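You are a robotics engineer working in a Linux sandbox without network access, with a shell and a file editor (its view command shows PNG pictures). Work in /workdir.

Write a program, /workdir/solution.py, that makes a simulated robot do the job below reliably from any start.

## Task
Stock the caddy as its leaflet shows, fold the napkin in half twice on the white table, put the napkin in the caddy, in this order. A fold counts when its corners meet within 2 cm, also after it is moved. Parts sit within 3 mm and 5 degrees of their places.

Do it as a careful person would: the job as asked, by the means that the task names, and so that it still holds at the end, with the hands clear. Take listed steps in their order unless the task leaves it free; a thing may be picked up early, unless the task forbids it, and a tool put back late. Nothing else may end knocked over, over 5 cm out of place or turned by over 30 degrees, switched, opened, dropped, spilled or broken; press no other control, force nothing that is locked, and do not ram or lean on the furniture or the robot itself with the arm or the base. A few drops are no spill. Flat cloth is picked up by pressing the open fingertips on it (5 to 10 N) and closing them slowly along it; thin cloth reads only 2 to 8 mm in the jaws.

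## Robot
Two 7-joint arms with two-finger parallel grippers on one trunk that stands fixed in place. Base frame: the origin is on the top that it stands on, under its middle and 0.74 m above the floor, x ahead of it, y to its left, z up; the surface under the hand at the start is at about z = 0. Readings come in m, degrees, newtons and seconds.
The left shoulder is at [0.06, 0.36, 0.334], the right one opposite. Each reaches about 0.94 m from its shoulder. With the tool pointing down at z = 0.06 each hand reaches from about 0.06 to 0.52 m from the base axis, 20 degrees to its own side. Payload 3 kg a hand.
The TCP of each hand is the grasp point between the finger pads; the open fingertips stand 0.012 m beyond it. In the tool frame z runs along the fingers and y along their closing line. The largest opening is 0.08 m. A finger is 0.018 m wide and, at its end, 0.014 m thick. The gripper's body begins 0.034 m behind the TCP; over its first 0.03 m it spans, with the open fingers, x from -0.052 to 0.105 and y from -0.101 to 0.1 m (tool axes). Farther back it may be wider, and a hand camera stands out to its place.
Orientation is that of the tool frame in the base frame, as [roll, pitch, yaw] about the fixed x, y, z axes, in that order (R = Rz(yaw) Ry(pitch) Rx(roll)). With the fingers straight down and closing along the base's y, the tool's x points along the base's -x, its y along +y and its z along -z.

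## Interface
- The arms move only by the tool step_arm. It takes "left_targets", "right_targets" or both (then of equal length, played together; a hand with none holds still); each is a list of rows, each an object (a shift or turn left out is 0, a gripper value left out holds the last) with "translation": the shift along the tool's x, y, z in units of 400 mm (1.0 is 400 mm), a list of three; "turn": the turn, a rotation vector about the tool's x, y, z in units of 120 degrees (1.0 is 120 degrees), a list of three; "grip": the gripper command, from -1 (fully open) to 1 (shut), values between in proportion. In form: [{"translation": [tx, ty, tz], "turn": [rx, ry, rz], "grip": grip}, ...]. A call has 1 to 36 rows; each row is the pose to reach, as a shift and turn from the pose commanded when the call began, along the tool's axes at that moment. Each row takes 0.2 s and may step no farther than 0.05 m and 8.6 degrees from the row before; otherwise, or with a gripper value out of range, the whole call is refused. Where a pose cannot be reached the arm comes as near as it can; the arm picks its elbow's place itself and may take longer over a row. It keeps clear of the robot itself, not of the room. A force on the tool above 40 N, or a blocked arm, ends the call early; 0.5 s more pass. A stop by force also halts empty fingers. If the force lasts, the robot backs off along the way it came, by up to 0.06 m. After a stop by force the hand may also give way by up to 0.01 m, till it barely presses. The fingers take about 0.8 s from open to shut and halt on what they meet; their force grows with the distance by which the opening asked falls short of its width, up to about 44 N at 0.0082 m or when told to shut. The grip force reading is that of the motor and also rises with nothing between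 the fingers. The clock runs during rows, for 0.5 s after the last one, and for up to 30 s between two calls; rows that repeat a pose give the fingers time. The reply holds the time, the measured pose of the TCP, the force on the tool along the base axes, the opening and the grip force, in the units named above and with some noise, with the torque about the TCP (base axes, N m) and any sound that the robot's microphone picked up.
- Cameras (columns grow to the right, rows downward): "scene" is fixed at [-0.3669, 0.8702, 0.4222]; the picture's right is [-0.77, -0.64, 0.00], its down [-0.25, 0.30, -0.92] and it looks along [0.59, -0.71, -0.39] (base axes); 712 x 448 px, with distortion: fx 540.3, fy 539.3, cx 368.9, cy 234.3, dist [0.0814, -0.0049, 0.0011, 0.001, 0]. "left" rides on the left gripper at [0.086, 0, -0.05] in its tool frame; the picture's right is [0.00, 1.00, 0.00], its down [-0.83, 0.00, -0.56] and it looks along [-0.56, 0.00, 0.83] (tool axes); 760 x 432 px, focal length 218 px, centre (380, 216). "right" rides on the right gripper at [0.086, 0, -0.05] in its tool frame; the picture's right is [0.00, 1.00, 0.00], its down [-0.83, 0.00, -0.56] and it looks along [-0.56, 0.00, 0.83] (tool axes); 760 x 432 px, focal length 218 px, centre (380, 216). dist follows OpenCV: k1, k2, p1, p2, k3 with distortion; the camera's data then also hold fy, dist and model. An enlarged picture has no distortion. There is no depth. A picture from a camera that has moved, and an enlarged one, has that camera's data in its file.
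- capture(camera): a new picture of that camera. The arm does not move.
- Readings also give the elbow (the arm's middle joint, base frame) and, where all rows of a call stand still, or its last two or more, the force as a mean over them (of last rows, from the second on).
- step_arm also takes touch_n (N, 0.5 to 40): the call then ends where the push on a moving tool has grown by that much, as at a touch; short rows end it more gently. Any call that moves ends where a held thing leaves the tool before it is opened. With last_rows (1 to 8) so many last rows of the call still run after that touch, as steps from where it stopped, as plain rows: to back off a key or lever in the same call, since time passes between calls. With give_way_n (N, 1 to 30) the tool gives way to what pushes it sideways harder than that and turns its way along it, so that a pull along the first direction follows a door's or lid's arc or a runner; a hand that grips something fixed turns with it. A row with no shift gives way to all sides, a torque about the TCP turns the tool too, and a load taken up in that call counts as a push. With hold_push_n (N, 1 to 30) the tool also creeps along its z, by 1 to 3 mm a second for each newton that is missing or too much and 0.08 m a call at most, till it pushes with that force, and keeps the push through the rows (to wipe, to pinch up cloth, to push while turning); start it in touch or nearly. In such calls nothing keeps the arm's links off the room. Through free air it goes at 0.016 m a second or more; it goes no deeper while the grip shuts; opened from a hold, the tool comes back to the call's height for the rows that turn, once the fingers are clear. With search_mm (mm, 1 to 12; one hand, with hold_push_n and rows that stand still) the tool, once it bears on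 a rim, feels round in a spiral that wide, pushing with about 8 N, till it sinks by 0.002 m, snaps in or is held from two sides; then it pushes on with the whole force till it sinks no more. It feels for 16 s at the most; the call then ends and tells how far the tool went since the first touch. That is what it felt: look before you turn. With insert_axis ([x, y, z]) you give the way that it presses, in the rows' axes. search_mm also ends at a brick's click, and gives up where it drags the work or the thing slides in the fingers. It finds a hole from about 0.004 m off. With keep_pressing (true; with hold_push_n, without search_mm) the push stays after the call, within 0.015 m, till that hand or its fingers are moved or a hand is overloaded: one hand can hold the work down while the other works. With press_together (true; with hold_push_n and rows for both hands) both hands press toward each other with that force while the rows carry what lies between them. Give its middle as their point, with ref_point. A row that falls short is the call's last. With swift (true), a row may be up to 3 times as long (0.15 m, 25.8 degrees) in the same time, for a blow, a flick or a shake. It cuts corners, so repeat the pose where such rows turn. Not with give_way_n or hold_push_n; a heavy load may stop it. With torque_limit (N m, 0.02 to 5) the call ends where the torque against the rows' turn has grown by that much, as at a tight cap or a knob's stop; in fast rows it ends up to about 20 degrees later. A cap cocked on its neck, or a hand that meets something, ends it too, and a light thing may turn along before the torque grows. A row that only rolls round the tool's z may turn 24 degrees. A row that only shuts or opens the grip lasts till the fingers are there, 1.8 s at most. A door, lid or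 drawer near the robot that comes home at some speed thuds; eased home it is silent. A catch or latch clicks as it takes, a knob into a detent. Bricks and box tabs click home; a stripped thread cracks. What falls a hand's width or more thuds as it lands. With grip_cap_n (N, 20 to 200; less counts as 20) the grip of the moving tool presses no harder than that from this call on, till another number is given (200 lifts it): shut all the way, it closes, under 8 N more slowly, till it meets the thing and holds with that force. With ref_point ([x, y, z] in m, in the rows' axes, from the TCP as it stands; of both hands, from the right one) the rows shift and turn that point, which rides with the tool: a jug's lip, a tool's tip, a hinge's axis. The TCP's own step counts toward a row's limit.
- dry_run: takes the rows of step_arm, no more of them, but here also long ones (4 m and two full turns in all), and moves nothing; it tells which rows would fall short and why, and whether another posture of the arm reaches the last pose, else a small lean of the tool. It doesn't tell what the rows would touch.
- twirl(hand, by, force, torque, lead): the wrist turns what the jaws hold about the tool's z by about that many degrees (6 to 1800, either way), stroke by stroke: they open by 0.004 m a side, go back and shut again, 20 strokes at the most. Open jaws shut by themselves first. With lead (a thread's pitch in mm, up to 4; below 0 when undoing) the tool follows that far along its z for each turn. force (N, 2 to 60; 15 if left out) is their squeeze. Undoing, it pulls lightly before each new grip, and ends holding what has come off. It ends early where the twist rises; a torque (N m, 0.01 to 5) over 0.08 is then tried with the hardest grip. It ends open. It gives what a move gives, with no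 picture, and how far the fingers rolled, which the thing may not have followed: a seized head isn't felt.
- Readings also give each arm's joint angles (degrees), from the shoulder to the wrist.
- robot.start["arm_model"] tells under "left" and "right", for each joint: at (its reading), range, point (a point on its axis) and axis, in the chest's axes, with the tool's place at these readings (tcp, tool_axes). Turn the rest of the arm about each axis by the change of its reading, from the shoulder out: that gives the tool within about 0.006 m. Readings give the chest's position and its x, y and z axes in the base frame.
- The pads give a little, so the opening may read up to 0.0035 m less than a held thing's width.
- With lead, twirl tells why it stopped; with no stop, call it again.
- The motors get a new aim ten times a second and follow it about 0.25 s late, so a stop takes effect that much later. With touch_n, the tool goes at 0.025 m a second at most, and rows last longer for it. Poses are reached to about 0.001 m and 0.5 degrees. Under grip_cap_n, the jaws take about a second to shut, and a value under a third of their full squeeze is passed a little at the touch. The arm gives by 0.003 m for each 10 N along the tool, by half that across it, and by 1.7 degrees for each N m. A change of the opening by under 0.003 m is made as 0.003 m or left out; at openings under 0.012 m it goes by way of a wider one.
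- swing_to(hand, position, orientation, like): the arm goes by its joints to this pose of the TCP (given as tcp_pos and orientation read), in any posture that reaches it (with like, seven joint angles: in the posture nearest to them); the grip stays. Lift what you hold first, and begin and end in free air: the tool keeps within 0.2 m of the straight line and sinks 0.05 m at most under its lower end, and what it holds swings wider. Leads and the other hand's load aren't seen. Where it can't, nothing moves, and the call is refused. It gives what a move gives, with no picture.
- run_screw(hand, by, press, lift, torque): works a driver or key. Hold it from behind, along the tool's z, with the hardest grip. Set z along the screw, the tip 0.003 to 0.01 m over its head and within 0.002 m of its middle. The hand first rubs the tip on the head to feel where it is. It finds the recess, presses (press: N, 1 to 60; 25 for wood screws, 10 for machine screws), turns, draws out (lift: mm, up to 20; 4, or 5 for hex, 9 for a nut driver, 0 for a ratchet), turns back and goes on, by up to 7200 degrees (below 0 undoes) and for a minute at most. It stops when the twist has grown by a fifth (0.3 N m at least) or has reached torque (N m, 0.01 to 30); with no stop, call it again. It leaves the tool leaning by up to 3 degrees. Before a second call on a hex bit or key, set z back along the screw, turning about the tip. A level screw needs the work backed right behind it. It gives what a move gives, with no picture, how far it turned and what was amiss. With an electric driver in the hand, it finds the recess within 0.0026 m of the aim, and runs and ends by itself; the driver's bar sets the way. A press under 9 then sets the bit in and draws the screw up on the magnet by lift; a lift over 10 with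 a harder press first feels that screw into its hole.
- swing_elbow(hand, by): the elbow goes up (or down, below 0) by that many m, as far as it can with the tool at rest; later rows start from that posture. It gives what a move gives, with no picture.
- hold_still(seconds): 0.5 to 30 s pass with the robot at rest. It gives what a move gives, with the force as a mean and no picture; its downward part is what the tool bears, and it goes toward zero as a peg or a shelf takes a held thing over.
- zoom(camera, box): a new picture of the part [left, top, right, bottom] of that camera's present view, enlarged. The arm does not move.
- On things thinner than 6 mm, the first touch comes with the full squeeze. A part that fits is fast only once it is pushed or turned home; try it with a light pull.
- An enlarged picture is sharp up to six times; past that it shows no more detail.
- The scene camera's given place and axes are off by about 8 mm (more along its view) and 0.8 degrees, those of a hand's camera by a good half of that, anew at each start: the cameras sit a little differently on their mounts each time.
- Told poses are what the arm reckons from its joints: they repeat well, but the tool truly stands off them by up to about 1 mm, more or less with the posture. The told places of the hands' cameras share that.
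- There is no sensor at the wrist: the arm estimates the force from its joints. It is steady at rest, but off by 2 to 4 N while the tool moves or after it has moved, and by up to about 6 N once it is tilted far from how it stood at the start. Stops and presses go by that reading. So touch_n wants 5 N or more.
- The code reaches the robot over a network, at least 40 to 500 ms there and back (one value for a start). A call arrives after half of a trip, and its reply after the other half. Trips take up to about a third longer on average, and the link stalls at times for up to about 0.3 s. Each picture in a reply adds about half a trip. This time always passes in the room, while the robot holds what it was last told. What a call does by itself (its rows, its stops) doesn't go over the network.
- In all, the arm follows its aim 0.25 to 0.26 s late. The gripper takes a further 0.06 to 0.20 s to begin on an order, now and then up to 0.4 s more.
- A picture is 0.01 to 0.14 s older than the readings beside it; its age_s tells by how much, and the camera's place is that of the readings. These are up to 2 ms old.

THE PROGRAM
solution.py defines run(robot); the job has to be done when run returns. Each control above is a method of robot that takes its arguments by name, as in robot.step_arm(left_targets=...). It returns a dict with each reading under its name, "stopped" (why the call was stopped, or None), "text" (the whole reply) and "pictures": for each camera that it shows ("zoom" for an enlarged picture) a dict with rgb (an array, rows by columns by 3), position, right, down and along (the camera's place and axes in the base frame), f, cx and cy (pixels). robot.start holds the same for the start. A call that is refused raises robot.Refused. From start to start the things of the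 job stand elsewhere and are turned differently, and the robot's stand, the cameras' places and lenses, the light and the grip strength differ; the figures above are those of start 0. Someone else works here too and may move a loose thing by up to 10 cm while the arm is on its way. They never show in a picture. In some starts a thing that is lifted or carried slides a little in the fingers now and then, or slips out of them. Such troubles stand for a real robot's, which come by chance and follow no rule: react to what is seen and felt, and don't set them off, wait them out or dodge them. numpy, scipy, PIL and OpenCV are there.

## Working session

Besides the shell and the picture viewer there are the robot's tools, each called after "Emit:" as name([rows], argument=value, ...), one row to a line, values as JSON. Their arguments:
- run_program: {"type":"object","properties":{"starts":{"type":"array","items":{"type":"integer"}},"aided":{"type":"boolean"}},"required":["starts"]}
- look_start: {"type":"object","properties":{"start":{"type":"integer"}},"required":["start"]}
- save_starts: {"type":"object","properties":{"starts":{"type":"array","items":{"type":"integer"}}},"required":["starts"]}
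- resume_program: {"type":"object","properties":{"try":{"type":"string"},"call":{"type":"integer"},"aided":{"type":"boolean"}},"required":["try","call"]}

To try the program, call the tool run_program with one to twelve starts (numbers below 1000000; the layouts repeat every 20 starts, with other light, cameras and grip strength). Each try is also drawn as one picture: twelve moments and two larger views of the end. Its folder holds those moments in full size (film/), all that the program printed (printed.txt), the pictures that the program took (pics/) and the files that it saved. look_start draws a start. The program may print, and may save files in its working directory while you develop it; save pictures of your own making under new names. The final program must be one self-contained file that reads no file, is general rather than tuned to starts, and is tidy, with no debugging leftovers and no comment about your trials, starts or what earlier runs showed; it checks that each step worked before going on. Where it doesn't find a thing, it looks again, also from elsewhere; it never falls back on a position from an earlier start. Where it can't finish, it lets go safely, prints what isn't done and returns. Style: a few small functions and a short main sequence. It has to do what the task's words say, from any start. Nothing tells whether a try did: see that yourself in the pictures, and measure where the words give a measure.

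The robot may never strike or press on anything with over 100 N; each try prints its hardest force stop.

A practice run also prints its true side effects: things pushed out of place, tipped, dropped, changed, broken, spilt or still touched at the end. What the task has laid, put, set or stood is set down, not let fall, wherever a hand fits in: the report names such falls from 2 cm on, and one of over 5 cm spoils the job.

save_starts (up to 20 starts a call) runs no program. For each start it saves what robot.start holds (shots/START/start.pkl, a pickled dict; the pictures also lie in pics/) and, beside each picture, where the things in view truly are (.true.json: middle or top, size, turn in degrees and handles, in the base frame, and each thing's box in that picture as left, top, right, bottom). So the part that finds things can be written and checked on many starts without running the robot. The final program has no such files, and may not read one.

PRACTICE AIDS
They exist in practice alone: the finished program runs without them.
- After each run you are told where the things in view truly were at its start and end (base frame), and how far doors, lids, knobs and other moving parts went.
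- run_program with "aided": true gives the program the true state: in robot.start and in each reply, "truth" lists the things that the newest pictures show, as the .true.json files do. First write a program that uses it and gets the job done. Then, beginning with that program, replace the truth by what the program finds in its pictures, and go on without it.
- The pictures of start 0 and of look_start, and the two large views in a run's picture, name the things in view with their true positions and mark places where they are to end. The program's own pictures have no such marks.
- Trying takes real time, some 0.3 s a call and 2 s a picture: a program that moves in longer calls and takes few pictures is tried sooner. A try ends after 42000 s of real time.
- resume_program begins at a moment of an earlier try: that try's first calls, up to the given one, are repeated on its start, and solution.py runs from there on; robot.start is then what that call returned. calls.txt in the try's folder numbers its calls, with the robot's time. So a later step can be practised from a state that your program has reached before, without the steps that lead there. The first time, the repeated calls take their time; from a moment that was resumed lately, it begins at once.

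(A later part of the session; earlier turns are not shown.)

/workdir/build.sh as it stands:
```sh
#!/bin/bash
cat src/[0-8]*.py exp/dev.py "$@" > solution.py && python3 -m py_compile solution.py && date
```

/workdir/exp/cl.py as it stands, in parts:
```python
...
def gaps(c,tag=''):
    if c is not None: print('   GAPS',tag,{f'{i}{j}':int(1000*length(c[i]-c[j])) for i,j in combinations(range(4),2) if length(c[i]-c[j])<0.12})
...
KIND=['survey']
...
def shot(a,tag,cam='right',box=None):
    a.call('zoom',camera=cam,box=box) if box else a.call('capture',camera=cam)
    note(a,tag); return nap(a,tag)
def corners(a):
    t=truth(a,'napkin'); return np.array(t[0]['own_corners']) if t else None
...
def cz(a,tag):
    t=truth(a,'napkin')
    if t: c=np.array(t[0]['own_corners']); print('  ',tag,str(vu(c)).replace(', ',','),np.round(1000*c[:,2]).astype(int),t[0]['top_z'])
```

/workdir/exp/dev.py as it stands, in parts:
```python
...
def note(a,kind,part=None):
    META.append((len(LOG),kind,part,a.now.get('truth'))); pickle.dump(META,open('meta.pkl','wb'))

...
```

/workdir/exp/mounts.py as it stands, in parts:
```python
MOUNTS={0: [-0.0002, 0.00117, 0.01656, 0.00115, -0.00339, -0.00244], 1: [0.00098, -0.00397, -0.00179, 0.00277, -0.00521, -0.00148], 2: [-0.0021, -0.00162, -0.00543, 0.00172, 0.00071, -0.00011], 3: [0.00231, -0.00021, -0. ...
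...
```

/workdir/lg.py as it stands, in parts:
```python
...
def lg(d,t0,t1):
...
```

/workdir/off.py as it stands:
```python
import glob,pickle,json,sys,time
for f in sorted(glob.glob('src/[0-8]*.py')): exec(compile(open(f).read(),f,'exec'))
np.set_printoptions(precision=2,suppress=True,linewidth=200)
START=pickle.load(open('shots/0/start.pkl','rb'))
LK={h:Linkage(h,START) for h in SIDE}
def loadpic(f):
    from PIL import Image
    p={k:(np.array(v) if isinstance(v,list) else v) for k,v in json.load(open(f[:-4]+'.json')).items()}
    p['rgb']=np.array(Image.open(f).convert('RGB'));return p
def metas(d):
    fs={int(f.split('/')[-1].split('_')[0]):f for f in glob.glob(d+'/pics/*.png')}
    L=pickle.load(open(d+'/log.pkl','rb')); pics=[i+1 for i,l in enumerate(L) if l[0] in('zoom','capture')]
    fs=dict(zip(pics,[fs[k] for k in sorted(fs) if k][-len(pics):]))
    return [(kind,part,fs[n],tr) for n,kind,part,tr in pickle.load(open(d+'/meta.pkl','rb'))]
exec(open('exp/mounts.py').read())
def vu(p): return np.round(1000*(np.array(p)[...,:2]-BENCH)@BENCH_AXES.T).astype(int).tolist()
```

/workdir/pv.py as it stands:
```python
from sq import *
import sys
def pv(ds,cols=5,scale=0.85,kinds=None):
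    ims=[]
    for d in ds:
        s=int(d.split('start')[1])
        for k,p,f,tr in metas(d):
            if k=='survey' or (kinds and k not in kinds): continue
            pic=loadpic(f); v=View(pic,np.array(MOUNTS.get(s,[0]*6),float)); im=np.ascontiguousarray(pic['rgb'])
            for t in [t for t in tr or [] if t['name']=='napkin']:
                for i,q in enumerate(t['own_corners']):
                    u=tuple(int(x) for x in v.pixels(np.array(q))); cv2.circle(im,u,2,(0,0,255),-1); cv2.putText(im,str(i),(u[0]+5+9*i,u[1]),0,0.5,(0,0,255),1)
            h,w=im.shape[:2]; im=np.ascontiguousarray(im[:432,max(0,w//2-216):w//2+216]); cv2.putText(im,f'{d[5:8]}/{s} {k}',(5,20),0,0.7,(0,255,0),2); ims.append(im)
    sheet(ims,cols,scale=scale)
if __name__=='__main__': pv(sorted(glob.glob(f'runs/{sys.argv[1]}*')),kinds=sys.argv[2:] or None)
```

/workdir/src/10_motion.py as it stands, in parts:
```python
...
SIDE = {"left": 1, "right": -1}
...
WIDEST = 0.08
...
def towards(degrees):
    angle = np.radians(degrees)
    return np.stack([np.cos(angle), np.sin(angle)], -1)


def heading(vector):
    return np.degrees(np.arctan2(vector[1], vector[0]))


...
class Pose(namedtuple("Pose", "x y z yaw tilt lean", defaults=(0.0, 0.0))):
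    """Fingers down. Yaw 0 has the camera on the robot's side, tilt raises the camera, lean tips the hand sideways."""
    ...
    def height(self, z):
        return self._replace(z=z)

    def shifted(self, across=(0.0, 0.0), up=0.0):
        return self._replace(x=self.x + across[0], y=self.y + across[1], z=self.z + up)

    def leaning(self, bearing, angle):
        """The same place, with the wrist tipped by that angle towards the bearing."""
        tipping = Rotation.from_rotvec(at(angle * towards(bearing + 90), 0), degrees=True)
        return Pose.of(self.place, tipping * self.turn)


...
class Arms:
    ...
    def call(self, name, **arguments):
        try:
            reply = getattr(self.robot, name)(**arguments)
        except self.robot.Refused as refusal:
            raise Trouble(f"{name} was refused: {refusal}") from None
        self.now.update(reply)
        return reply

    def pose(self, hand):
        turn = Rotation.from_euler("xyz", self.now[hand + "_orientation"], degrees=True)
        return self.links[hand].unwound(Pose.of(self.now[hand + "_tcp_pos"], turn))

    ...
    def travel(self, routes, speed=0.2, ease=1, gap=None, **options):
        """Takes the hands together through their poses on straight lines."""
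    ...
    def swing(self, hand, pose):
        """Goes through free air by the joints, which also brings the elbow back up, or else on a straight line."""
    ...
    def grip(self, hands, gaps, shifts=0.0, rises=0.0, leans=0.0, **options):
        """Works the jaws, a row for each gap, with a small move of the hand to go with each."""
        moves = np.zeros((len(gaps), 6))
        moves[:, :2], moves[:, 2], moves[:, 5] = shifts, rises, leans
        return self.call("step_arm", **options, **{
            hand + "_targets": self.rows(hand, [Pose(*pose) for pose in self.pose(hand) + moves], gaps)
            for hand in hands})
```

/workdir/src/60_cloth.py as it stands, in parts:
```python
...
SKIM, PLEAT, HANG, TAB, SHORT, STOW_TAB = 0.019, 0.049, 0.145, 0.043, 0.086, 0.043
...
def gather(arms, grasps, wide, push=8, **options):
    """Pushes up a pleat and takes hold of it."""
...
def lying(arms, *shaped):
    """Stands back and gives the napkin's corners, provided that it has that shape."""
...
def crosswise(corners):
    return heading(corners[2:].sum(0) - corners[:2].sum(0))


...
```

```bash
cd /workdir && cat exp/dev.py; echo ------; cat exp/cl.py; echo -----; cat exp/e24.py; echo -----; cat exp/y1.py; echo ----; cat p.sh ev.sh lg.py; echo; diff src_bak_ctx15/60_cloth.py src/60_cloth.py
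```

```text
import time, pickle
from itertools import combinations
np.set_printoptions(precision=4, suppress=True, linewidth=200)
LOG=[]
_call=Arms.call
STD=('time_s','left_','right_','chest','left j','right j')
def _dbg(self,name,**kw):
    if self.now['time_s']>CAP: raise RuntimeError('cap')
    r=_call(self,name,**kw)
    LOG.append((name,kw,{k:v for k,v in self.now.items() if k not in('pictures','arm_model')}))
    if name in('step_arm','hold_still','swing_to','swing_elbow') and VERB:
        hs=[h for h in SIDE if h+'_targets' in kw or kw.get('hand')==h] or SIDE
        extra=' | '.join(l for l in r['text'].split('\n') if not l.startswith(STD))
        opt={k:v for k,v in kw.items() if 'targets' not in k and k not in('position','orientation','like','hand','insert_axis')}
        print(f"#{len(LOG)} t={r['time_s']}",*[f"{h[0]} {self.pose(h).place} {np.round(self.pose(h)[3:]).astype(int)} F{r[h+'_ft_force']} g{self.gap(h)}/{r[h+'_grasp_force']}" for h in hs],opt or '',extra[:170])
    return r
Arms.call=_dbg
VERB=False
Trouble.__init__=lambda s,m:(print('TROUBLE',m),Exception.__init__(s,m))[1]
CAP=200
def dump():
    pickle.dump(LOG,open('log.pkl','wb'))
def truth(arms,name):
    return [t for t in arms.now.get('truth',[]) if t['name']==name]
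def run(robot):
    t=time.time()
    try: main(Arms(robot))
    except Exception as e:
        import traceback; print('EXC',repr(e),[(f.name,f.lineno) for f in traceback.extract_tb(e.__traceback__)])
    finally:
        dump(); print('real',time.time()-t, time.strftime('%H:%M:%S')); print('.\n'*3+' '*2500)
KEYS= [(0.5487, -0.1106, 0.3148), (0.5551, -0.0698, 0.2702), (0.5526, -0.0891, 0.3403), (0.5119, -0.0772, 0.2455), (0.6273, -0.0347, 0.3399), (0.5533, -0.0859, 0.2898), (0.4854, -0.0008, 0.3099), (0.5508, -0.1007, 0.2924), (0.5492, -0.1087, 0.2578), (0.5919, -0.1164, 0.2392), (0.5491, -0.1075, 0.2732), (0.5564, -0.0925, 0.2858), (0.4851, -0.0014, 0.3195), (0.5563, -0.06, 0.2754), (0.567, -0.0413, 0.3465), (0.4853, -0.0061, 0.2427), (0.523, -0.022, 0.3162), (0.5816, -0.1031, 0.344), (0.5497, -0.1054, 0.3307), (0.55, -0.1029, 0.328)]
def which(a):
    d=np.linalg.norm(np.array(KEYS)-a.pose('left').place,axis=1)
    return int(d.argmin()) if d.min()<0.002 else None
META=[]
def note(a,kind,part=None):
    META.append((len(LOG),kind,part,a.now.get('truth'))); pickle.dump(META,open('meta.pkl','wb'))

def P(*v): return np.array(v,float)
def nap(a):
    t=truth(a,'napkin')
    if t:
        c=np.array(t[0]['own_corners'])
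        print('   napkin',t[0]['own_corners'],t[0]['lies_open'],t[0]['top_z'])
        return c
------

def P(*v): return np.array(v,float)
def vu(p): return np.round(1000*(np.array(p)[...,:2]-BENCH)@BENCH_AXES.T).astype(int).tolist()
def nap(a,tag=''):
    t=truth(a,'napkin')
    if t:
        c=np.array(t[0]['own_corners'])
        print('   T',tag,vu(c),'z',np.round(c[:,2]*1000).astype(int),'open',t[0]['lies_open'],'top',t[0]['top_z'])
        return c
def gaps(c,tag=''):
    if c is not None: print('   GAPS',tag,{f'{i}{j}':int(1000*length(c[i]-c[j])) for i,j in combinations(range(4),2) if length(c[i]-c[j])<0.12})
_look=look
KIND=['survey']
def look(a,*x):
    v=_look(a,*x); note(a,KIND[0])
    if KIND[0]!='survey': nap(a,KIND[0])
    return v
def shot(a,tag,cam='right',box=None):
    a.call('zoom',camera=cam,box=box) if box else a.call('capture',camera=cam)
    note(a,tag); return nap(a,tag)
def corners(a):
    t=truth(a,'napkin'); return np.array(t[0]['own_corners']) if t else None
def draglay(a,h,d,drop,run,z1=0.02):
    p=a.pose(h)
    return [p.height(drop+0.03).shifted(-0.02*d),p.height(drop+0.03).shifted((run-drop-0.05)*d),p.height(drop-0.02).shifted((run-drop+0.02)*d),p.height(0.035).shifted((run-0.025)*d),p.height(z1).shifted(run*d)]
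def begin(a):
    s=which(a); a.mount=np.array(MOUNTS[s]); a.swing('left',ASIDE['left']); return s

def cz(a,tag):
    t=truth(a,'napkin')
    if t: c=np.array(t[0]['own_corners']); print('  ',tag,str(vu(c)).replace(', ',','),np.round(1000*c[:,2]).astype(int),t[0]['top_z'])
-----
def overhang(a,q):
    c=corners(a); p=(c[:,:2]-q.mean(0))@towards(crosswise(q)); r=np.argsort(p); R,L=r[:2],r[2:]
    d=0
    for i in R:
        j=[k for k in L if (k-i)%2][0]; d+=(p[i]+p[j])/2*np.sign(c[[i,j],2].sum()-c[:,2].sum()/2)
    top=max(R,key=lambda i:c[i,2]+c[[k for k in L if (k-i)%2][0],2])
    h=HUNG[0]; far=np.argsort(h[:,:2]@BENCH_AXES[0])[2:]; dv=-(p[far].mean()*2-p.mean()*2)
    print('   overhang z-based %.0f hang-based %.0f'%(-1000*d,1000*dv)); return dv
HUNG=[None]
_shot=shot
def shot(a,tag,*x,**k):
    c=_shot(a,tag,*x,**k)
    if tag=='hang1': HUNG[0]=c
    return c
def main(a):
    global CAP,DRY
    s=which(a); DRY=s in CLOTH_ONLY; CAP=620
    if DRY: a.mount=np.array(MOUNTS[s]); caddy=Caddy(0.357,-0.52,0)
    a.swing('left',ASIDE['left'])
    if not DRY: caddy=stock_caddy(a); a.move('right',a.pose('right').height(0.22),gap=WIDEST); print('MOUNT',a.mount.round(5).tolist(),caddy)
    for _ in range(5):
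      try:
        KIND[0]='spread'; fold_first(a,spread(a)); KIND[0]='fold1'
        place_strip(a,lying(a,(0.14,0.182),(0.29,0.36),0.03))
        fold_second(a,lying(a,(0.14,0.182),(0.29,0.36),0.03)); KIND[0]='fold2'
        q=lying(a,(0.13,0.2),(0.13,0.2),0.03); look(a,q.mean(0),0.13,0)
        if DRY: continue
        stow(a,q,caddy); KIND[0]='carry'
        a.move('right',Pose(0.42,-0.5,0.25,0,30)); look(a,caddy.spot(),0.2,0.01)
        return gaps(corners(a),'3')
      except Trouble: pass
_see=see_napkin
def see_napkin(a):
    n=_see(a); print("   A%.2f"%(n.area/CLOTH**2))
    if KIND[0]!='spread': cz(a,KIND[0]); gaps(corners(a))
    return n
CLOTH_ONLY=(2,3,5,6,7,9,10,12)
-----
DRY=False
def iron(a,q,inset,far,back=0.075,push=7):
    left=towards(crosswise(q)); c=q[2] if far else q[3]; along=towards(heading(q[1]-q[0]))*(-1 if far else 1)
    g=Pose(*(c+inset*along-(back-0.0065)*left),0,crosswise(q)-90,0,straddle(0.003,0.013))
    hover(a,{'left':g},0.013); skim(a,{'left':g}); stroke(a,['left'],(0.013,0.08),push,pinning=-left,step=0.003)
    a.move('left',a.pose('left').height(0.05)); cz(a,'ironed'); gaps(corners(a))
def close(a,q,k):
    KIND[0]=k; look(a,q.mean(0),0.13,0); gaps(corners(a),k); KIND[0]='spread'
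def finish(a,q):
    slide(a,q.mean(0),np.array([0.41,-0.15]),wrapped(252-crosswise(q)))
    q=lying(a,(0.13,0.2),(0.13,0.2),0.03,-18); close(a,q,'fold2')
    caddy=Caddy(0.357,-0.52,0); stow(a,q,caddy)
    a.move('right',Pose(0.42,-0.5,0.25,0,30)); KIND[0]='tray'; look(a,caddy.spot(),0.2,0.01); c=corners(a); gaps(c,'3'); print(c)
def main(a):
    global CAP,TAB,SHORT
    CAP=2000; a.mount=np.array(MOUNTS[19]); KIND[0]='spread'
    q=lying(a,(0.14,0.182),(0.29,0.36),0.03)
    fold_second(a,q)
    q=lying(a,(0.13,0.2),(0.13,0.2),0.03); close(a,q,'fold2')
    if np.ptp(corners(a)[:,:2],axis=0).max()>0.025: iron(a,q,0.08,True,0.082); q=lying(a,(0.13,0.2),(0.13,0.2),0.03); close(a,q,'fold2')
    finish(a,q)
----
#!/bin/bash
date; for d in runs/$1*; do echo $d; grep -E -v "^[. ]*$|^   T |side" $d/printed.txt | cut -c1-200; done; rm -f view/m.jpg; python3 pv.py "$@"
#!/bin/bash
for d in runs/$1*; do echo -n "== ${d#*start} "; grep -E -v "^[. ]*$|^   T |real|${NO:-XXXX}" $d/printed.txt | sed -E "s/ +/ /g; s/[{}']//g; s/ pinch //; s/left/L/; s/right/R/; s/, /,/g; s/True/T/g; s/False/F/g; s/\(run,[0-9]+\),//; s/TROUBLE the/!/; s/ fingers did not catch the cloth/ miss/; s/ hand cannot pinch the napkin where it lies/ reach/; s/; the commanded.*//" | cut -c1-200 | tr '\n' ';' | cut -c1-${X:-700}; echo; done
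from off import *
def lg(d,t0,t1):
    L=pickle.load(open(d+'/log.pkl','rb'))
    for i,(n,kw,now) in enumerate(L):
        if t0<=now['time_s']<=t1:
            hs=[h for h in SIDE if h+'_targets' in kw or kw.get('hand')==h]
            s=''
            for h in hs:
                lean,tilt,yaw=(Rotation.from_euler('xyz',now[h+'_orientation'],degrees=True)*FLIP).as_euler('xyz',degrees=True)
                s+=f" {h[0]} {vu(now[h+'_tcp_pos'])} z{1000*now[h+'_tcp_pos'][2]:.1f} Fz{now[h+'_ft_force'][2]:.0f} g{1000*now[h+'_finger_gap']:.1f}/{now[h+'_grasp_force']}"
            t=[t for t in now.get('truth',[]) if t['name']=='napkin']
            if t: c=np.array(t[0]['own_corners']); s+=f" | {vu(c)} {np.round(1000*c[:,2]).astype(int)} {t[0]['top_z']}".replace(', ',',')
            print(i+1,now['time_s'],n[:5],s,{k:v for k,v in kw.items() if k in('hold_push_n','touch_n')} or '',(now['stopped'] or '')[:60] if n=='step_arm' else '')

13c13
< SKIM, PLEAT, HANG, TAB = 0.019, 0.049, 0.145, 0.043
---
> SKIM, PLEAT, HANG, TAB, SHORT, STOW_TAB = 0.019, 0.049, 0.145, 0.043, 0.086, 0.043
75c75,80
< def stroke(arms, hands, widths, push, pinning=(0.0, 0.0)):
---
> def straddle(step, gap):
>     """The lean that puts the right fingertip so much lower than the left one."""
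>     return np.degrees(step / (gap + 0.014))
> 
> 
> def stroke(arms, hands, widths, push, pinning=(0.0, 0.0), step=0.0):
77,81c82,85
<     gaps = [widths[0]] * 5
<     for width in widths[1:]:
<         gaps += [*np.linspace(gaps[-1], width, int(abs(gaps[-1] - width) / 0.0036) + 2)[1:]]
<     shifts, down = np.outer(gaps[0] - np.array(gaps), pinning) / 2, arms.pose([*hands][-1]).turn.inv().apply(-UP)
<     stopped = arms.grip(hands, gaps, shifts, hold_push_n=push, insert_axis=down.tolist())["stopped"]
---
>     gaps = np.r_[[widths[0]] * 4, np.linspace(*widths, int(np.ptp(widths) / 0.0036) + 2)]
>     shifts, leans = np.outer(gaps[0] - gaps, pinning) / 2, straddle(step, gaps) - straddle(step, gaps[0])
>     down = arms.pose([*hands][-1]).turn.inv().apply(-UP).tolist()
>     stopped = arms.grip(hands, gaps, shifts, 0.0, leans, hold_push_n=push, insert_axis=down)["stopped"]
320c324
< def shape(napkin, ahead, across, stray):
---
> def shape(napkin, ahead, across, stray, bearing=AHEAD):
322c326
<     corners = napkin.frame(AHEAD)
---
>     corners = napkin.frame(bearing)
330c334
< def lying(arms, ahead, across, stray):
---
> def lying(arms, *shaped):
333c337
<     corners = shape(see_napkin(arms), ahead, across, stray)
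---
>     corners = shape(see_napkin(arms), *shaped)
402c406
<         arcs[hand] = [start.shifted(share * (run - 2 * TAB * left), 0.023 * share + 0.09 * rise)
---
>         arcs[hand] = [start.shifted(share * (run - SHORT * left), 0.023 * share + 0.09 * rise)
415c419
<     """Takes the folded napkin by its second crease and draws it low over the caddy's rim into the tray."""
---
>     """Takes the folded napkin by its open end, which keeps the corners together, and draws it low into the tray."""
418,419c422,424
<     grasp = Pose(*(corners[:2].mean(0) + 0.01 * inward), 0, yaw, 20)
<     pinch(arms, {"right": grasp}, pinning=inward)
---
>     grasps = {"right": Pose(*(corners[:2].mean(0) + (STOW_TAB - 0.0285) * inward), 0, yaw, 20, straddle(0.003, 0.057))}
>     hover(arms, grasps, 0.057)
>     gather(arms, grasps, 0.057, pinning=inward, step=0.003)
421,424c426,429
<     gate = Pose(*caddy.spot(TRAY_MIDDLE + (-0.015, 0.17)), 0.062, caddy.angle - 18, 20)
<     inside = Pose(*caddy.spot(TRAY_MIDDLE + (0, -0.01)), 0.062, caddy.angle, 20, -8)
<     end = Pose(*caddy.spot(TRAY_MIDDLE + (0, -0.04)), 0.035, caddy.angle, 20, -14)
<     arms.move("right", grasp.height(0.03), gate, speed=0.07)
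---
>     gate = Pose(*caddy.spot(TRAY_MIDDLE + (0, 0.17)), 0.055, caddy.angle - 8, 20)
>     inside = Pose(*caddy.spot(TRAY_MIDDLE + (0, -0.01)), 0.055, caddy.angle, 20, -8)
>     end = Pose(*caddy.spot(TRAY_MIDDLE + (0, -0.04)), 0.03, caddy.angle, 20, -14)
>     arms.move("right", arms.pose("right").height(0.03), gate, speed=0.07)
426c431
<     if DRY: arms.move('right',gate.height(0.04)); lay_over(arms,['right'],-90,0.035); return stand_back(arms) #DEBUG
---
>     if DRY: arms.move('right',gate.height(0.025)); lay_over(arms,['right'],-90,0.025); return stand_back(arms) #DEBUG
```

```bash
cd /workdir && for d in runs/079* runs/080* runs/081* runs/082*; do echo "== $d"; grep -E -B2 -A6 "^   pinched" $d/printed.txt | grep -E "pinch|down|off|GAPS|fold2 |spread \[" | grep -v "^   T" | cut -c1-170; done
```

```text
== runs/079_start10
   pinch ('right', [-31, -182], 47, 0, 0.0025, 37) ('left', [87, -175], 46, 33, 0.0032, 37) 227
   pinched [[-87,108],[-52,-186],[-54,-190],[-79,95]] [ 1 33  1  1] 0.034
   down [[-87,108],[-79,69],[-83,50],[-79,95]] [ 1 62 38  1] 0.064
   off [[-87,108],[-90,108],[-91,104],[-79,95]] [ 2  3 16  1] 0.026
   fold2 [[-87,108],[-90,108],[-91,104],[-79,95]] [ 2  3 16  1] 0.026
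   GAPS  {'01': 3, '02': 15, '03': 14, '12': 13, '13': 17, '23': 21}
== runs/079_start12
== runs/079_start16
== runs/079_start17
   pinch ('right', [-34, -186], 46, 0, 0.0023, 34) ('left', [84, -171], 46, 33, 0.0034, 35) 447
   pinched [[-90,106],[-55,-190],[-56,-189],[-87,99]] [ 2 33  3  1] 0.033
   down [[-89,107],[-80,67],[-80,53],[-87,99]] [ 2 62 38  1] 0.063
   off [[-90,106],[-90,108],[-90,98],[-87,99]] [ 2  3 18  1] 0.021
   fold2 [[-90,106],[-90,108],[-90,98],[-87,99]] [ 2  3 18  1] 0.021
   GAPS  {'01': 1, '02': 18, '03': 8, '12': 18, '13': 9, '23': 17}
== runs/079_start18
   pinch ('right', [-37, -182], 44, 0, 0.004, 31) ('left', [83, -172], 44, 33, 0.0031, 31) 612
   pinched [[77,122],[73,119],[91,-172],[96,-172]] [2 1 1 4] 0.021
   down [[77,122],[73,119],[72,69],[77,70]] [ 2  1 33 37] 0.053
   off [[77,122],[73,120],[71,109],[72,115]] [ 2  1 18 15] 0.02
== runs/079_start19
   pinch ('right', [-36, -180], 45, 0, 0.0043, 23) ('left', [82, -173], 45, 33, 0.004, 16) 457
   pinched [[100,-172],[103,-176],[75,125],[77,121]] [1 3 1 1] 0.022
   down [[78,66],[81,67],[75,125],[77,120]] [32 36  1  1] 0.053
   off [[83,69],[85,71],[74,126],[77,121]] [6 8 1 1] 0.019
   fold2 [[83,69],[85,71],[74,126],[77,121]] [6 8 1 1] 0.019
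   GAPS  {'01': 3, '02': 57, '03': 52, '12': 56, '13': 51, '23': 5}
== runs/079_start2
== runs/079_start3
== runs/079_start5
== runs/079_start6
   pinch ('right', [-36, -179], 44, 0, 0.0031, 40) ('left', [84, -173], 44, 33, 0.0031, 41) 262
   pinched [[95,-173],[100,-174],[79,127],[76,122]] [0 3 6 4] 0.025
   down [[76,68],[81,69],[79,124],[77,120]] [32 36  7  4] 0.057
   off [[79,67],[84,66],[79,124],[76,120]] [6 7 7 4] 0.026
   fold2 [[79,67],[84,66],[79,124],[76,120]] [6 7 7 4] 0.026
   GAPS  {'01': 5, '02': 56, '03': 53, '12': 57, '13': 54, '23': 5}
== runs/079_start7
   pinch ('right', [-34, -182], 46, 0, 0.0042, 15) ('left', [84, -175], 46, 33, 0.0047, 14) 594
   pinched [[-85,103],[-81,102],[-54,-184],[-57,-185]] [5 1 1 4] 0.025
   down [[-80,99],[-77,100],[-75,49],[-79,51]] [ 5  1 36 41] 0.054
   off [[-79,100],[-77,100],[-84,96],[-89,99]] [ 5  2 13 15] 0.023
   fold2 [[-79,100],[-77,100],[-84,96],[-89,99]] [ 5  2 13 15] 0.023
   GAPS  {'01': 3, '02': 10, '03': 14, '12': 13, '13': 17, '23': 6}
== runs/079_start9
   pinch ('right', [-36, -179], 45, 0, 0.0033, 42) ('left', [85, -173], 45, 33, 0.0033, 42) 222
   pinched [[93,-172],[97,-173],[79,125],[74,121]] [1 2 6 1] 0.022
   down [[76,70],[80,70],[80,123],[74,119]] [33 35  5  1] 0.052
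   off [[71,119],[75,122],[79,123],[74,119]] [13 13  6  2] 0.026
   fold2 [[71,119],[75,122],[79,123],[74,119]] [13 13  6  2] 0.026
   GAPS  {'01': 5, '02': 11, '03': 11, '12': 8, '13': 11, '23': 7}
   pinch ('right', [-39, -180], 44, 0, 0.0033, 42) ('left', [81, -171], 44, 33, 0.0033, 42) 536
   pinched [[89,115],[65,-173],[90,-172],[71,120]] [ 1 19  1  2] 0.025
   down [[89,115],[47,75],[73,67],[71,120]] [ 1 48 33  2] 0.054
   off [[89,115],[65,136],[73,107],[71,120]] [ 1  1 17  2] 0.037
   fold2 [[89,115],[65,136],[73,107],[71,120]] [ 1  1 17  2] 0.037
   GAPS  {'01': 32, '02': 23, '03': 18, '12': 34, '13': 17, '23': 20}
== runs/080_start19
   pinch ('right', [-36, -186], 45, 0, 0.0058, 15) ('left', [83, -179], 45, 33, 0.0022, 24) 459
   pinched [[98,-179],[97,-179],[80,121],[82,116]] [ 1 13  1  1] 0.023
   down [[12,10],[71,89],[80,121],[82,116]] [ 5 44  2  1] 0.051
   off [[29,12],[75,73],[80,122],[82,116]] [ 7 11  1  1] 0.033
   GAPS fold2 {'01': 76, '03': 117, '12': 50, '13': 45, '23': 5}
== runs/081_start19
   pinch ('right', [-36, -180], 45, 0, 0.0043, 16) ('left', [83, -172], 44, 33, 0.0036, 24) 452
   pinched [[99,-172],[102,-173],[75,125],[77,120]] [1 4 1 1] 0.022
   down [[76,68],[80,67],[76,124],[77,120]] [33 37  1  1] 0.053
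   off [[76,120],[77,125],[75,125],[77,120]] [11 13  2  1] 0.013
   GAPS fold2 {'01': 4, '02': 10, '03': 10, '12': 11, '13': 12, '23': 5}
== runs/082_start19
   pinch ('right', [-37, -179], 45, 0, 0.004, 24) ('left', [82, -173], 45, 33, 0.0032, 24) 451
   pinched [[99,-173],[102,-176],[76,126],[77,121]] [0 4 1 1] 0.021
   down [[77,66],[79,67],[75,125],[77,121]] [32 37  1  1] 0.054
   off [[81,67],[84,71],[74,126],[77,121]] [6 8 1 1] 0.017
   GAPS fold2 {'01': 4, '02': 58, '03': 53, '12': 56, '13': 51, '23': 5}
```

```bash
cd /workdir
cat > exp/y2.py <<'E'
DRY=False
def fold_second(arms, corners):
    left, along = towards(crosswise(corners)), towards(heading(corners[1] - corners[0]))
    near = Pose(*(corners[0] + 0.022 * along + (TAB - 0.0285) * left), 0.045, crosswise(corners) - 90, 0, 2)
    grasps = {"right": near, "left": near.shifted(0.125 * along)._replace(tilt=33)}
    for hand in grasps:
        arms.swing(hand, grasps[hand].shifted(0.035 * SIDE[hand] * along, 0.07))
    arms.travel({hand: [grasp] for hand, grasp in grasps.items()}, gap=0.057)
    gather(arms, grasps, 0.057, pinning=left)
    cz(arms,'pinched')
    arcs = {}
    for hand, run in (("right", corners[3] - corners[0]), ("left", corners[2] - corners[1])):
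        start = arms.pose(hand)._replace(z=0.025, lean=0)
        arcs[hand] = [start.shifted(share * (run - SHORT * left), (END_Z-0.025) * share + (0.1015-(END_Z-0.025)/2) * rise)
                      .leaning(crosswise(corners), LEAN * min(1, 1.2 * share))
                      for share, rise in towards(np.arange(30, 181, 25)) * (-0.5, 1) + (0.5, 0)]
    arms.travel(arcs, speed=0.12)
    cz(arms,'down'); arms.call('capture',camera='scene'); note(arms,'down')
    release(arms,left)
    cz(arms,'off'); gaps(corners_(arms))
    arms.travel({hand: [grasps[hand].shifted(run * 0.9).height(0.15)] for hand in SIDE}, gap=WIDEST)
corners_=corners
def release(arms,left):
    arms.grip(SIDE, [0.04]); cz(arms,'open')
def main(a):
    global CAP
    CAP=2000; a.mount=np.array(MOUNTS[19]); KIND[0]='spread'
    print('VAR',END_Z,LEAN,SHORT)
    q=lying(a,(0.14,0.182),(0.29,0.36),0.03)
    fold_second(a,q); shot(a,'after','right')
E
cat > var.sh <<'E'
#!/bin/bash
echo "$2" > exp/_var.py; ./build.sh exp/mounts.py exp/cl.py exp/$1.py exp/_var.py
E
chmod +x var.sh; which gcc cc g++; ./var.sh y2 "END_Z,LEAN,SHORT=0.075,30,0.1"
```

```text
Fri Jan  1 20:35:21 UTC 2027which: no gcc in (/usr/local/sbin:/usr/local/bin:/usr/sbin:/usr/bin:/sbin:/bin)
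which: no cc in (/usr/local/sbin:/usr/local/bin:/usr/sbin:/usr/bin:/sbin:/bin)
which: no g++ in (/usr/local/sbin:/usr/local/bin:/usr/sbin:/usr/bin:/sbin:/bin)
```

Emit:
resume_program(try="079_start19", call=250, aided=true)

```text
start 19: the program ran to its end; ended at 459 s after 13 calls; force stops 0; side effects: none; picture: runs/083_start19/film.png
truly, at the start (base frame, m): white salt shaker middle [0.402, -0.447, 0.04], turned 90.0 degrees; black pepper shaker middle [0.402, -0.52, 0.04], turned 90.0 degrees; hot sauce bottle middle [0.402, -0.593, 0.064], turned -90.0 degrees; honey pot middle [0.328, -0.56, 0.031], turned 90.0 degrees; honey pot lid middle [0.328, -0.48, 0.021], turned 90.0 degrees; steel shaker cap middle [0.254, -0.447, 0.014], turned 90.0 degrees; steel shaker cap middle [0.254, -0.52, 0.014], turned 90.0 degrees; black sauce cap middle [0.254, -0.593, 0.015], turned 90.0 degrees; napkin middle [0.411, -0.239, 0.024], its own corners [[0.364, -0.354, 0.004], [0.411, -0.261, 0.001], [0.502, -0.132, 0.001], [0.342, -0.228, 0.006]], 22% lying open; white table top [0.365, -0.085, 0.0], turned -90.0 degrees; caddy top [0.328, -0.52, 0.006], turned -90.0 degrees; wooden table caddy middle [0.357, -0.52, 0.011], turned -90.0 degrees; leaflet middle [0.654, 0.254, 0.133], turned -98.0 degrees
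truly, at the end (base frame, m): white salt shaker middle [0.478, -0.433, 0.04], turned 92.0 degrees; black pepper shaker middle [0.478, -0.49, 0.04], turned 89.0 degrees; hot sauce bottle middle [0.478, -0.549, 0.064], turned -90.0 degrees; steel shaker cap middle [0.478, -0.433, 0.072], turned 93.0 degrees; steel shaker cap middle [0.478, -0.49, 0.072], turned 87.0 degrees; napkin middle [0.364, -0.104, 0.003], its own corners [[0.423, -0.063, 0.005], [0.422, -0.056, 0.009], [0.357, 0.009, 0.002], [0.361, 0.007, 0.001]], 27% lying open; white table top [0.365, -0.085, 0.0], turned -90.0 degrees; caddy top [0.328, -0.52, 0.006], turned -90.0 degrees; folded beige shorts middle [0.346, 0.325, 0.024], turned -89.0 degrees; blue shorts middle [0.334, 0.352, 0.04], its own corners (two of the hem, then the upper outer ends) [[0.391, 0.168, 0.034], [0.407, 0.186, 0.042], [0.487, 0.3, 0.033], [0.487, 0.289, 0.042]], the middle of its top edge [0.495, 0.48, 0.048], 33% lying open; folded grey shorts middle [0.338, 0.322, 0.008], turned -91.0 degrees; leaflet middle [0.654, 0.254, 0.133], turned -98.0 degrees
```

```bash
cd /workdir && ./p.sh 083 down after; python3 -c "
from lg import *
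lg('runs/083_start19',430,470)"
```

```text
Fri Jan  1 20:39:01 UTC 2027
runs/083_start19
VAR 0.075 30 0.1
   shape [167, 334, 163, 329] [1, 6, 4, 2] 6 dg 3
   pinch ('right', [-37, -179], 45, 0, 0.0043, 24) ('left', [83, -172], 45, 33, 0.0036, 23) 451
   pinched [[98,-171],[102,-173],[76,126],[77,121]] [1 3 1 1] 0.021
   down [[78,54],[81,55],[76,126],[77,121]] [60 64  1  1] 0.078
   open [[79,28],[83,34],[75,125],[77,121]] [5 9 2 1] 0.021
   off [[79,28],[83,34],[75,125],[77,121]] [5 9 2 1] 0.021
   GAPS  {'01': 8, '02': 97, '03': 93, '12': 92, '13': 88, '23': 4}
real 111.79875993728638 20:37:26
1 435.7 swing  r [51, -141] z289.8 Fz-0 g79.9/0.1 | [[101,-205],[108,-199],[73,128],[74,124]] [1 1 1 1] 0.011  
2 435.7 zoom  | [[101,-205],[108,-199],[73,128],[74,124]] [1 1 1 1] 0.011  
3 438.4 swing  r [-76, -203] z116.0 Fz1 g79.9/0.0 | [[101,-205],[108,-199],[73,128],[74,124]] [1 1 1 1] 0.011  
4 442.4 swing  l [119, -192] z114.5 Fz3 g79.9/0.0 | [[101,-205],[108,-199],[73,128],[74,124]] [1 1 1 1] 0.011  
5 443.6 step_  l [84, -195] z45.9 Fz2 g56.9/0.1 r [-40, -202] z45.0 Fz2 g56.9/0.1 | [[101,-205],[108,-199],[73,128],[74,124]] [1 1 1 1] 0.011  
6 444.6 step_  l [85, -193] z21.8 Fz1 g56.9/0.0 r [-41, -202] z18.8 Fz1 g56.9/0.1 | [[101,-205],[108,-199],[73,128],[74,124]] [1 1 1 1] 0.011  
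7 448.8 step_  l [84, -174] z17.2 Fz8 g11.2/0.1 r [-36, -181] z13.4 Fz8 g11.9/1.2 | [[99,-177],[103,-176],[76,126],[77,121]] [1 5 1 1] 0.019 {'hold_push_n': 8} 
8 450.9 step_  l [83, -172] z17.3 Fz4 g3.6/23.1 r [-37, -179] z14.5 Fz1 g4.3/23.7 | [[98,-171],[102,-173],[76,126],[77,121]] [1 3 1 1] 0.021  
9 455.0 step_  l [62, 61] z74.9 Fz3 g3.6/23.5 r [-53, 50] z74.3 Fz-1 g4.0/23.8 | [[78,54],[81,55],[76,126],[77,121]] [60 64  1  1] 0.078  
10 455.0 captu  | [[77,54],[81,55],[76,126],[77,121]] [60 64  1  1] 0.078  
11 456.9 step_  l [61, 61] z75.0 Fz3 g39.6/0.1 r [-54, 50] z74.4 Fz-1 g40.0/0.1 | [[79,28],[83,34],[75,125],[77,121]] [5 9 2 1] 0.021  
12 458.7 step_  l [58, 105] z150.1 Fz-1 g79.6/0.0 r [-67, 99] z149.0 Fz1 g79.9/0.1 | [[79,28],[83,34],[75,125],[77,121]] [5 9 2 1] 0.021  
13 458.7 captu  | [[79,28],[83,34],[75,125],[77,121]] [5 9 2 1] 0.021  
```

View /workdir/view/m.jpg

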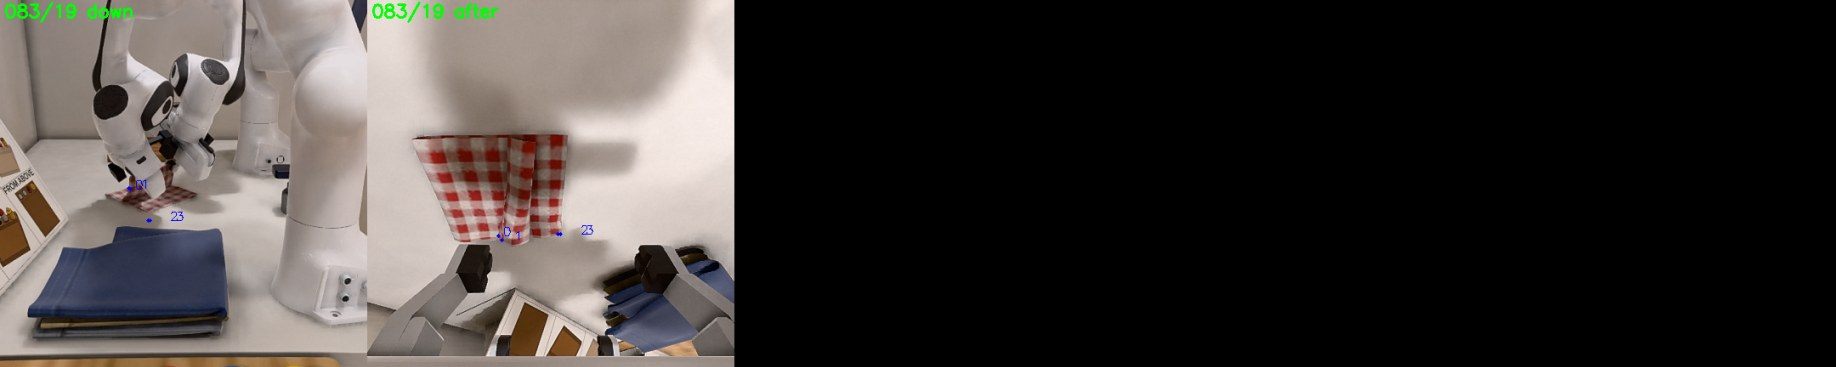

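```bash
cd /workdir; ./var.sh y2 "END_Z,LEAN,SHORT=0.028,14,0.076
def release(arms,left):
    arms.grip(SIDE, [0.04]); cz(arms,'open'); arms.call('capture',camera='right'); note(arms,'down')
    arms.travel({hand: [arms.pose(hand).shifted(0.02 * left, 0.0)] for hand in SIDE}, speed=0.1); cz(arms,'f20')
    arms.travel({hand: [arms.pose(hand).shifted(0.02 * left, 0.0)] for hand in SIDE}, speed=0.1); cz(arms,'f40')
    arms.travel({hand: [arms.pose(hand).shifted(0.025 * left, 0.005)] for hand in SIDE}, speed=0.1); cz(arms,'f65')
"
```

```text
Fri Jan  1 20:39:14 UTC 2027
```

Emit:
resume_program(try="079_start19", call=250, aided=true)

```text
start 19: the program ran to its end; ended at 463 s after 17 calls; force stops 0; side effects: none; picture: runs/084_start19/film.png
truly, at the start (base frame, m): white salt shaker middle [0.402, -0.447, 0.04], turned 90.0 degrees; black pepper shaker middle [0.402, -0.52, 0.04], turned 90.0 degrees; hot sauce bottle middle [0.402, -0.593, 0.064], turned -90.0 degrees; honey pot middle [0.328, -0.56, 0.031], turned 90.0 degrees; honey pot lid middle [0.328, -0.48, 0.021], turned 90.0 degrees; steel shaker cap middle [0.254, -0.447, 0.014], turned 90.0 degrees; steel shaker cap middle [0.254, -0.52, 0.014], turned 90.0 degrees; black sauce cap middle [0.254, -0.593, 0.015], turned 90.0 degrees; napkin middle [0.411, -0.239, 0.024], its own corners [[0.364, -0.354, 0.004], [0.411, -0.261, 0.001], [0.502, -0.132, 0.001], [0.342, -0.228, 0.006]], 22% lying open; white table top [0.365, -0.085, 0.0], turned -90.0 degrees; caddy top [0.328, -0.52, 0.006], turned -90.0 degrees; wooden table caddy middle [0.357, -0.52, 0.011], turned -90.0 degrees; leaflet middle [0.654, 0.254, 0.133], turned -98.0 degrees
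truly, at the end (base frame, m): white salt shaker middle [0.478, -0.433, 0.04], turned 92.0 degrees; black pepper shaker middle [0.478, -0.49, 0.04], turned 89.0 degrees; hot sauce bottle middle [0.478, -0.549, 0.064], turned -90.0 degrees; steel shaker cap middle [0.478, -0.433, 0.072], turned 93.0 degrees; steel shaker cap middle [0.478, -0.49, 0.072], turned 87.0 degrees; napkin middle [0.359, -0.096, 0.004], its own corners [[0.365, -0.003, 0.005], [0.347, 0.017, 0.002], [0.362, 0.009, 0.001], [0.366, 0.007, 0.001]], 27% lying open; white table top [0.365, -0.085, 0.0], turned -90.0 degrees; caddy top [0.328, -0.52, 0.006], turned -90.0 degrees; folded beige shorts middle [0.346, 0.325, 0.024], turned -89.0 degrees; blue shorts middle [0.334, 0.352, 0.04], its own corners (two of the hem, then the upper outer ends) [[0.391, 0.168, 0.034], [0.407, 0.186, 0.042], [0.487, 0.3, 0.033], [0.487, 0.289, 0.042]], the middle of its top edge [0.495, 0.48, 0.048], 33% lying open; folded grey shorts middle [0.338, 0.322, 0.008], turned -91.0 degrees; leaflet middle [0.654, 0.254, 0.133], turned -98.0 degrees
```

```bash
cd /workdir && ./p.sh 084 down after
```

```text
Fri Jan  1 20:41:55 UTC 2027
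runs/084_start19
VAR 0.028 14 0.076
   shape [167, 334, 163, 329] [1, 6, 4, 2] 6 dg 3
   pinch ('right', [-37, -179], 45, 0, 0.0043, 24) ('left', [83, -173], 44, 33, 0.0029, 24) 452
   pinched [[88,-173],[95,-172],[78,123],[80,118]] [18 17  1  1] 0.03
   down [[63,86],[70,86],[79,123],[81,118]] [28 27  3  2] 0.041
   open [[62,74],[66,97],[79,122],[81,117]] [27 43  1  1] 0.043
   f20 [[66,85],[66,119],[79,122],[81,117]] [26 38  2  1] 0.038
   f40 [[64,104],[72,138],[79,122],[81,118]] [19  2  2  1] 0.026
   f65 [[73,111],[72,138],[79,122],[81,118]] [5 2 1 1] 0.02
   off [[73,111],[72,138],[79,122],[81,118]] [5 2 1 1] 0.02
   GAPS  {'01': 27, '02': 13, '03': 10, '12': 17, '13': 21, '23': 4}
real 117.49156212806702 20:41:22
```

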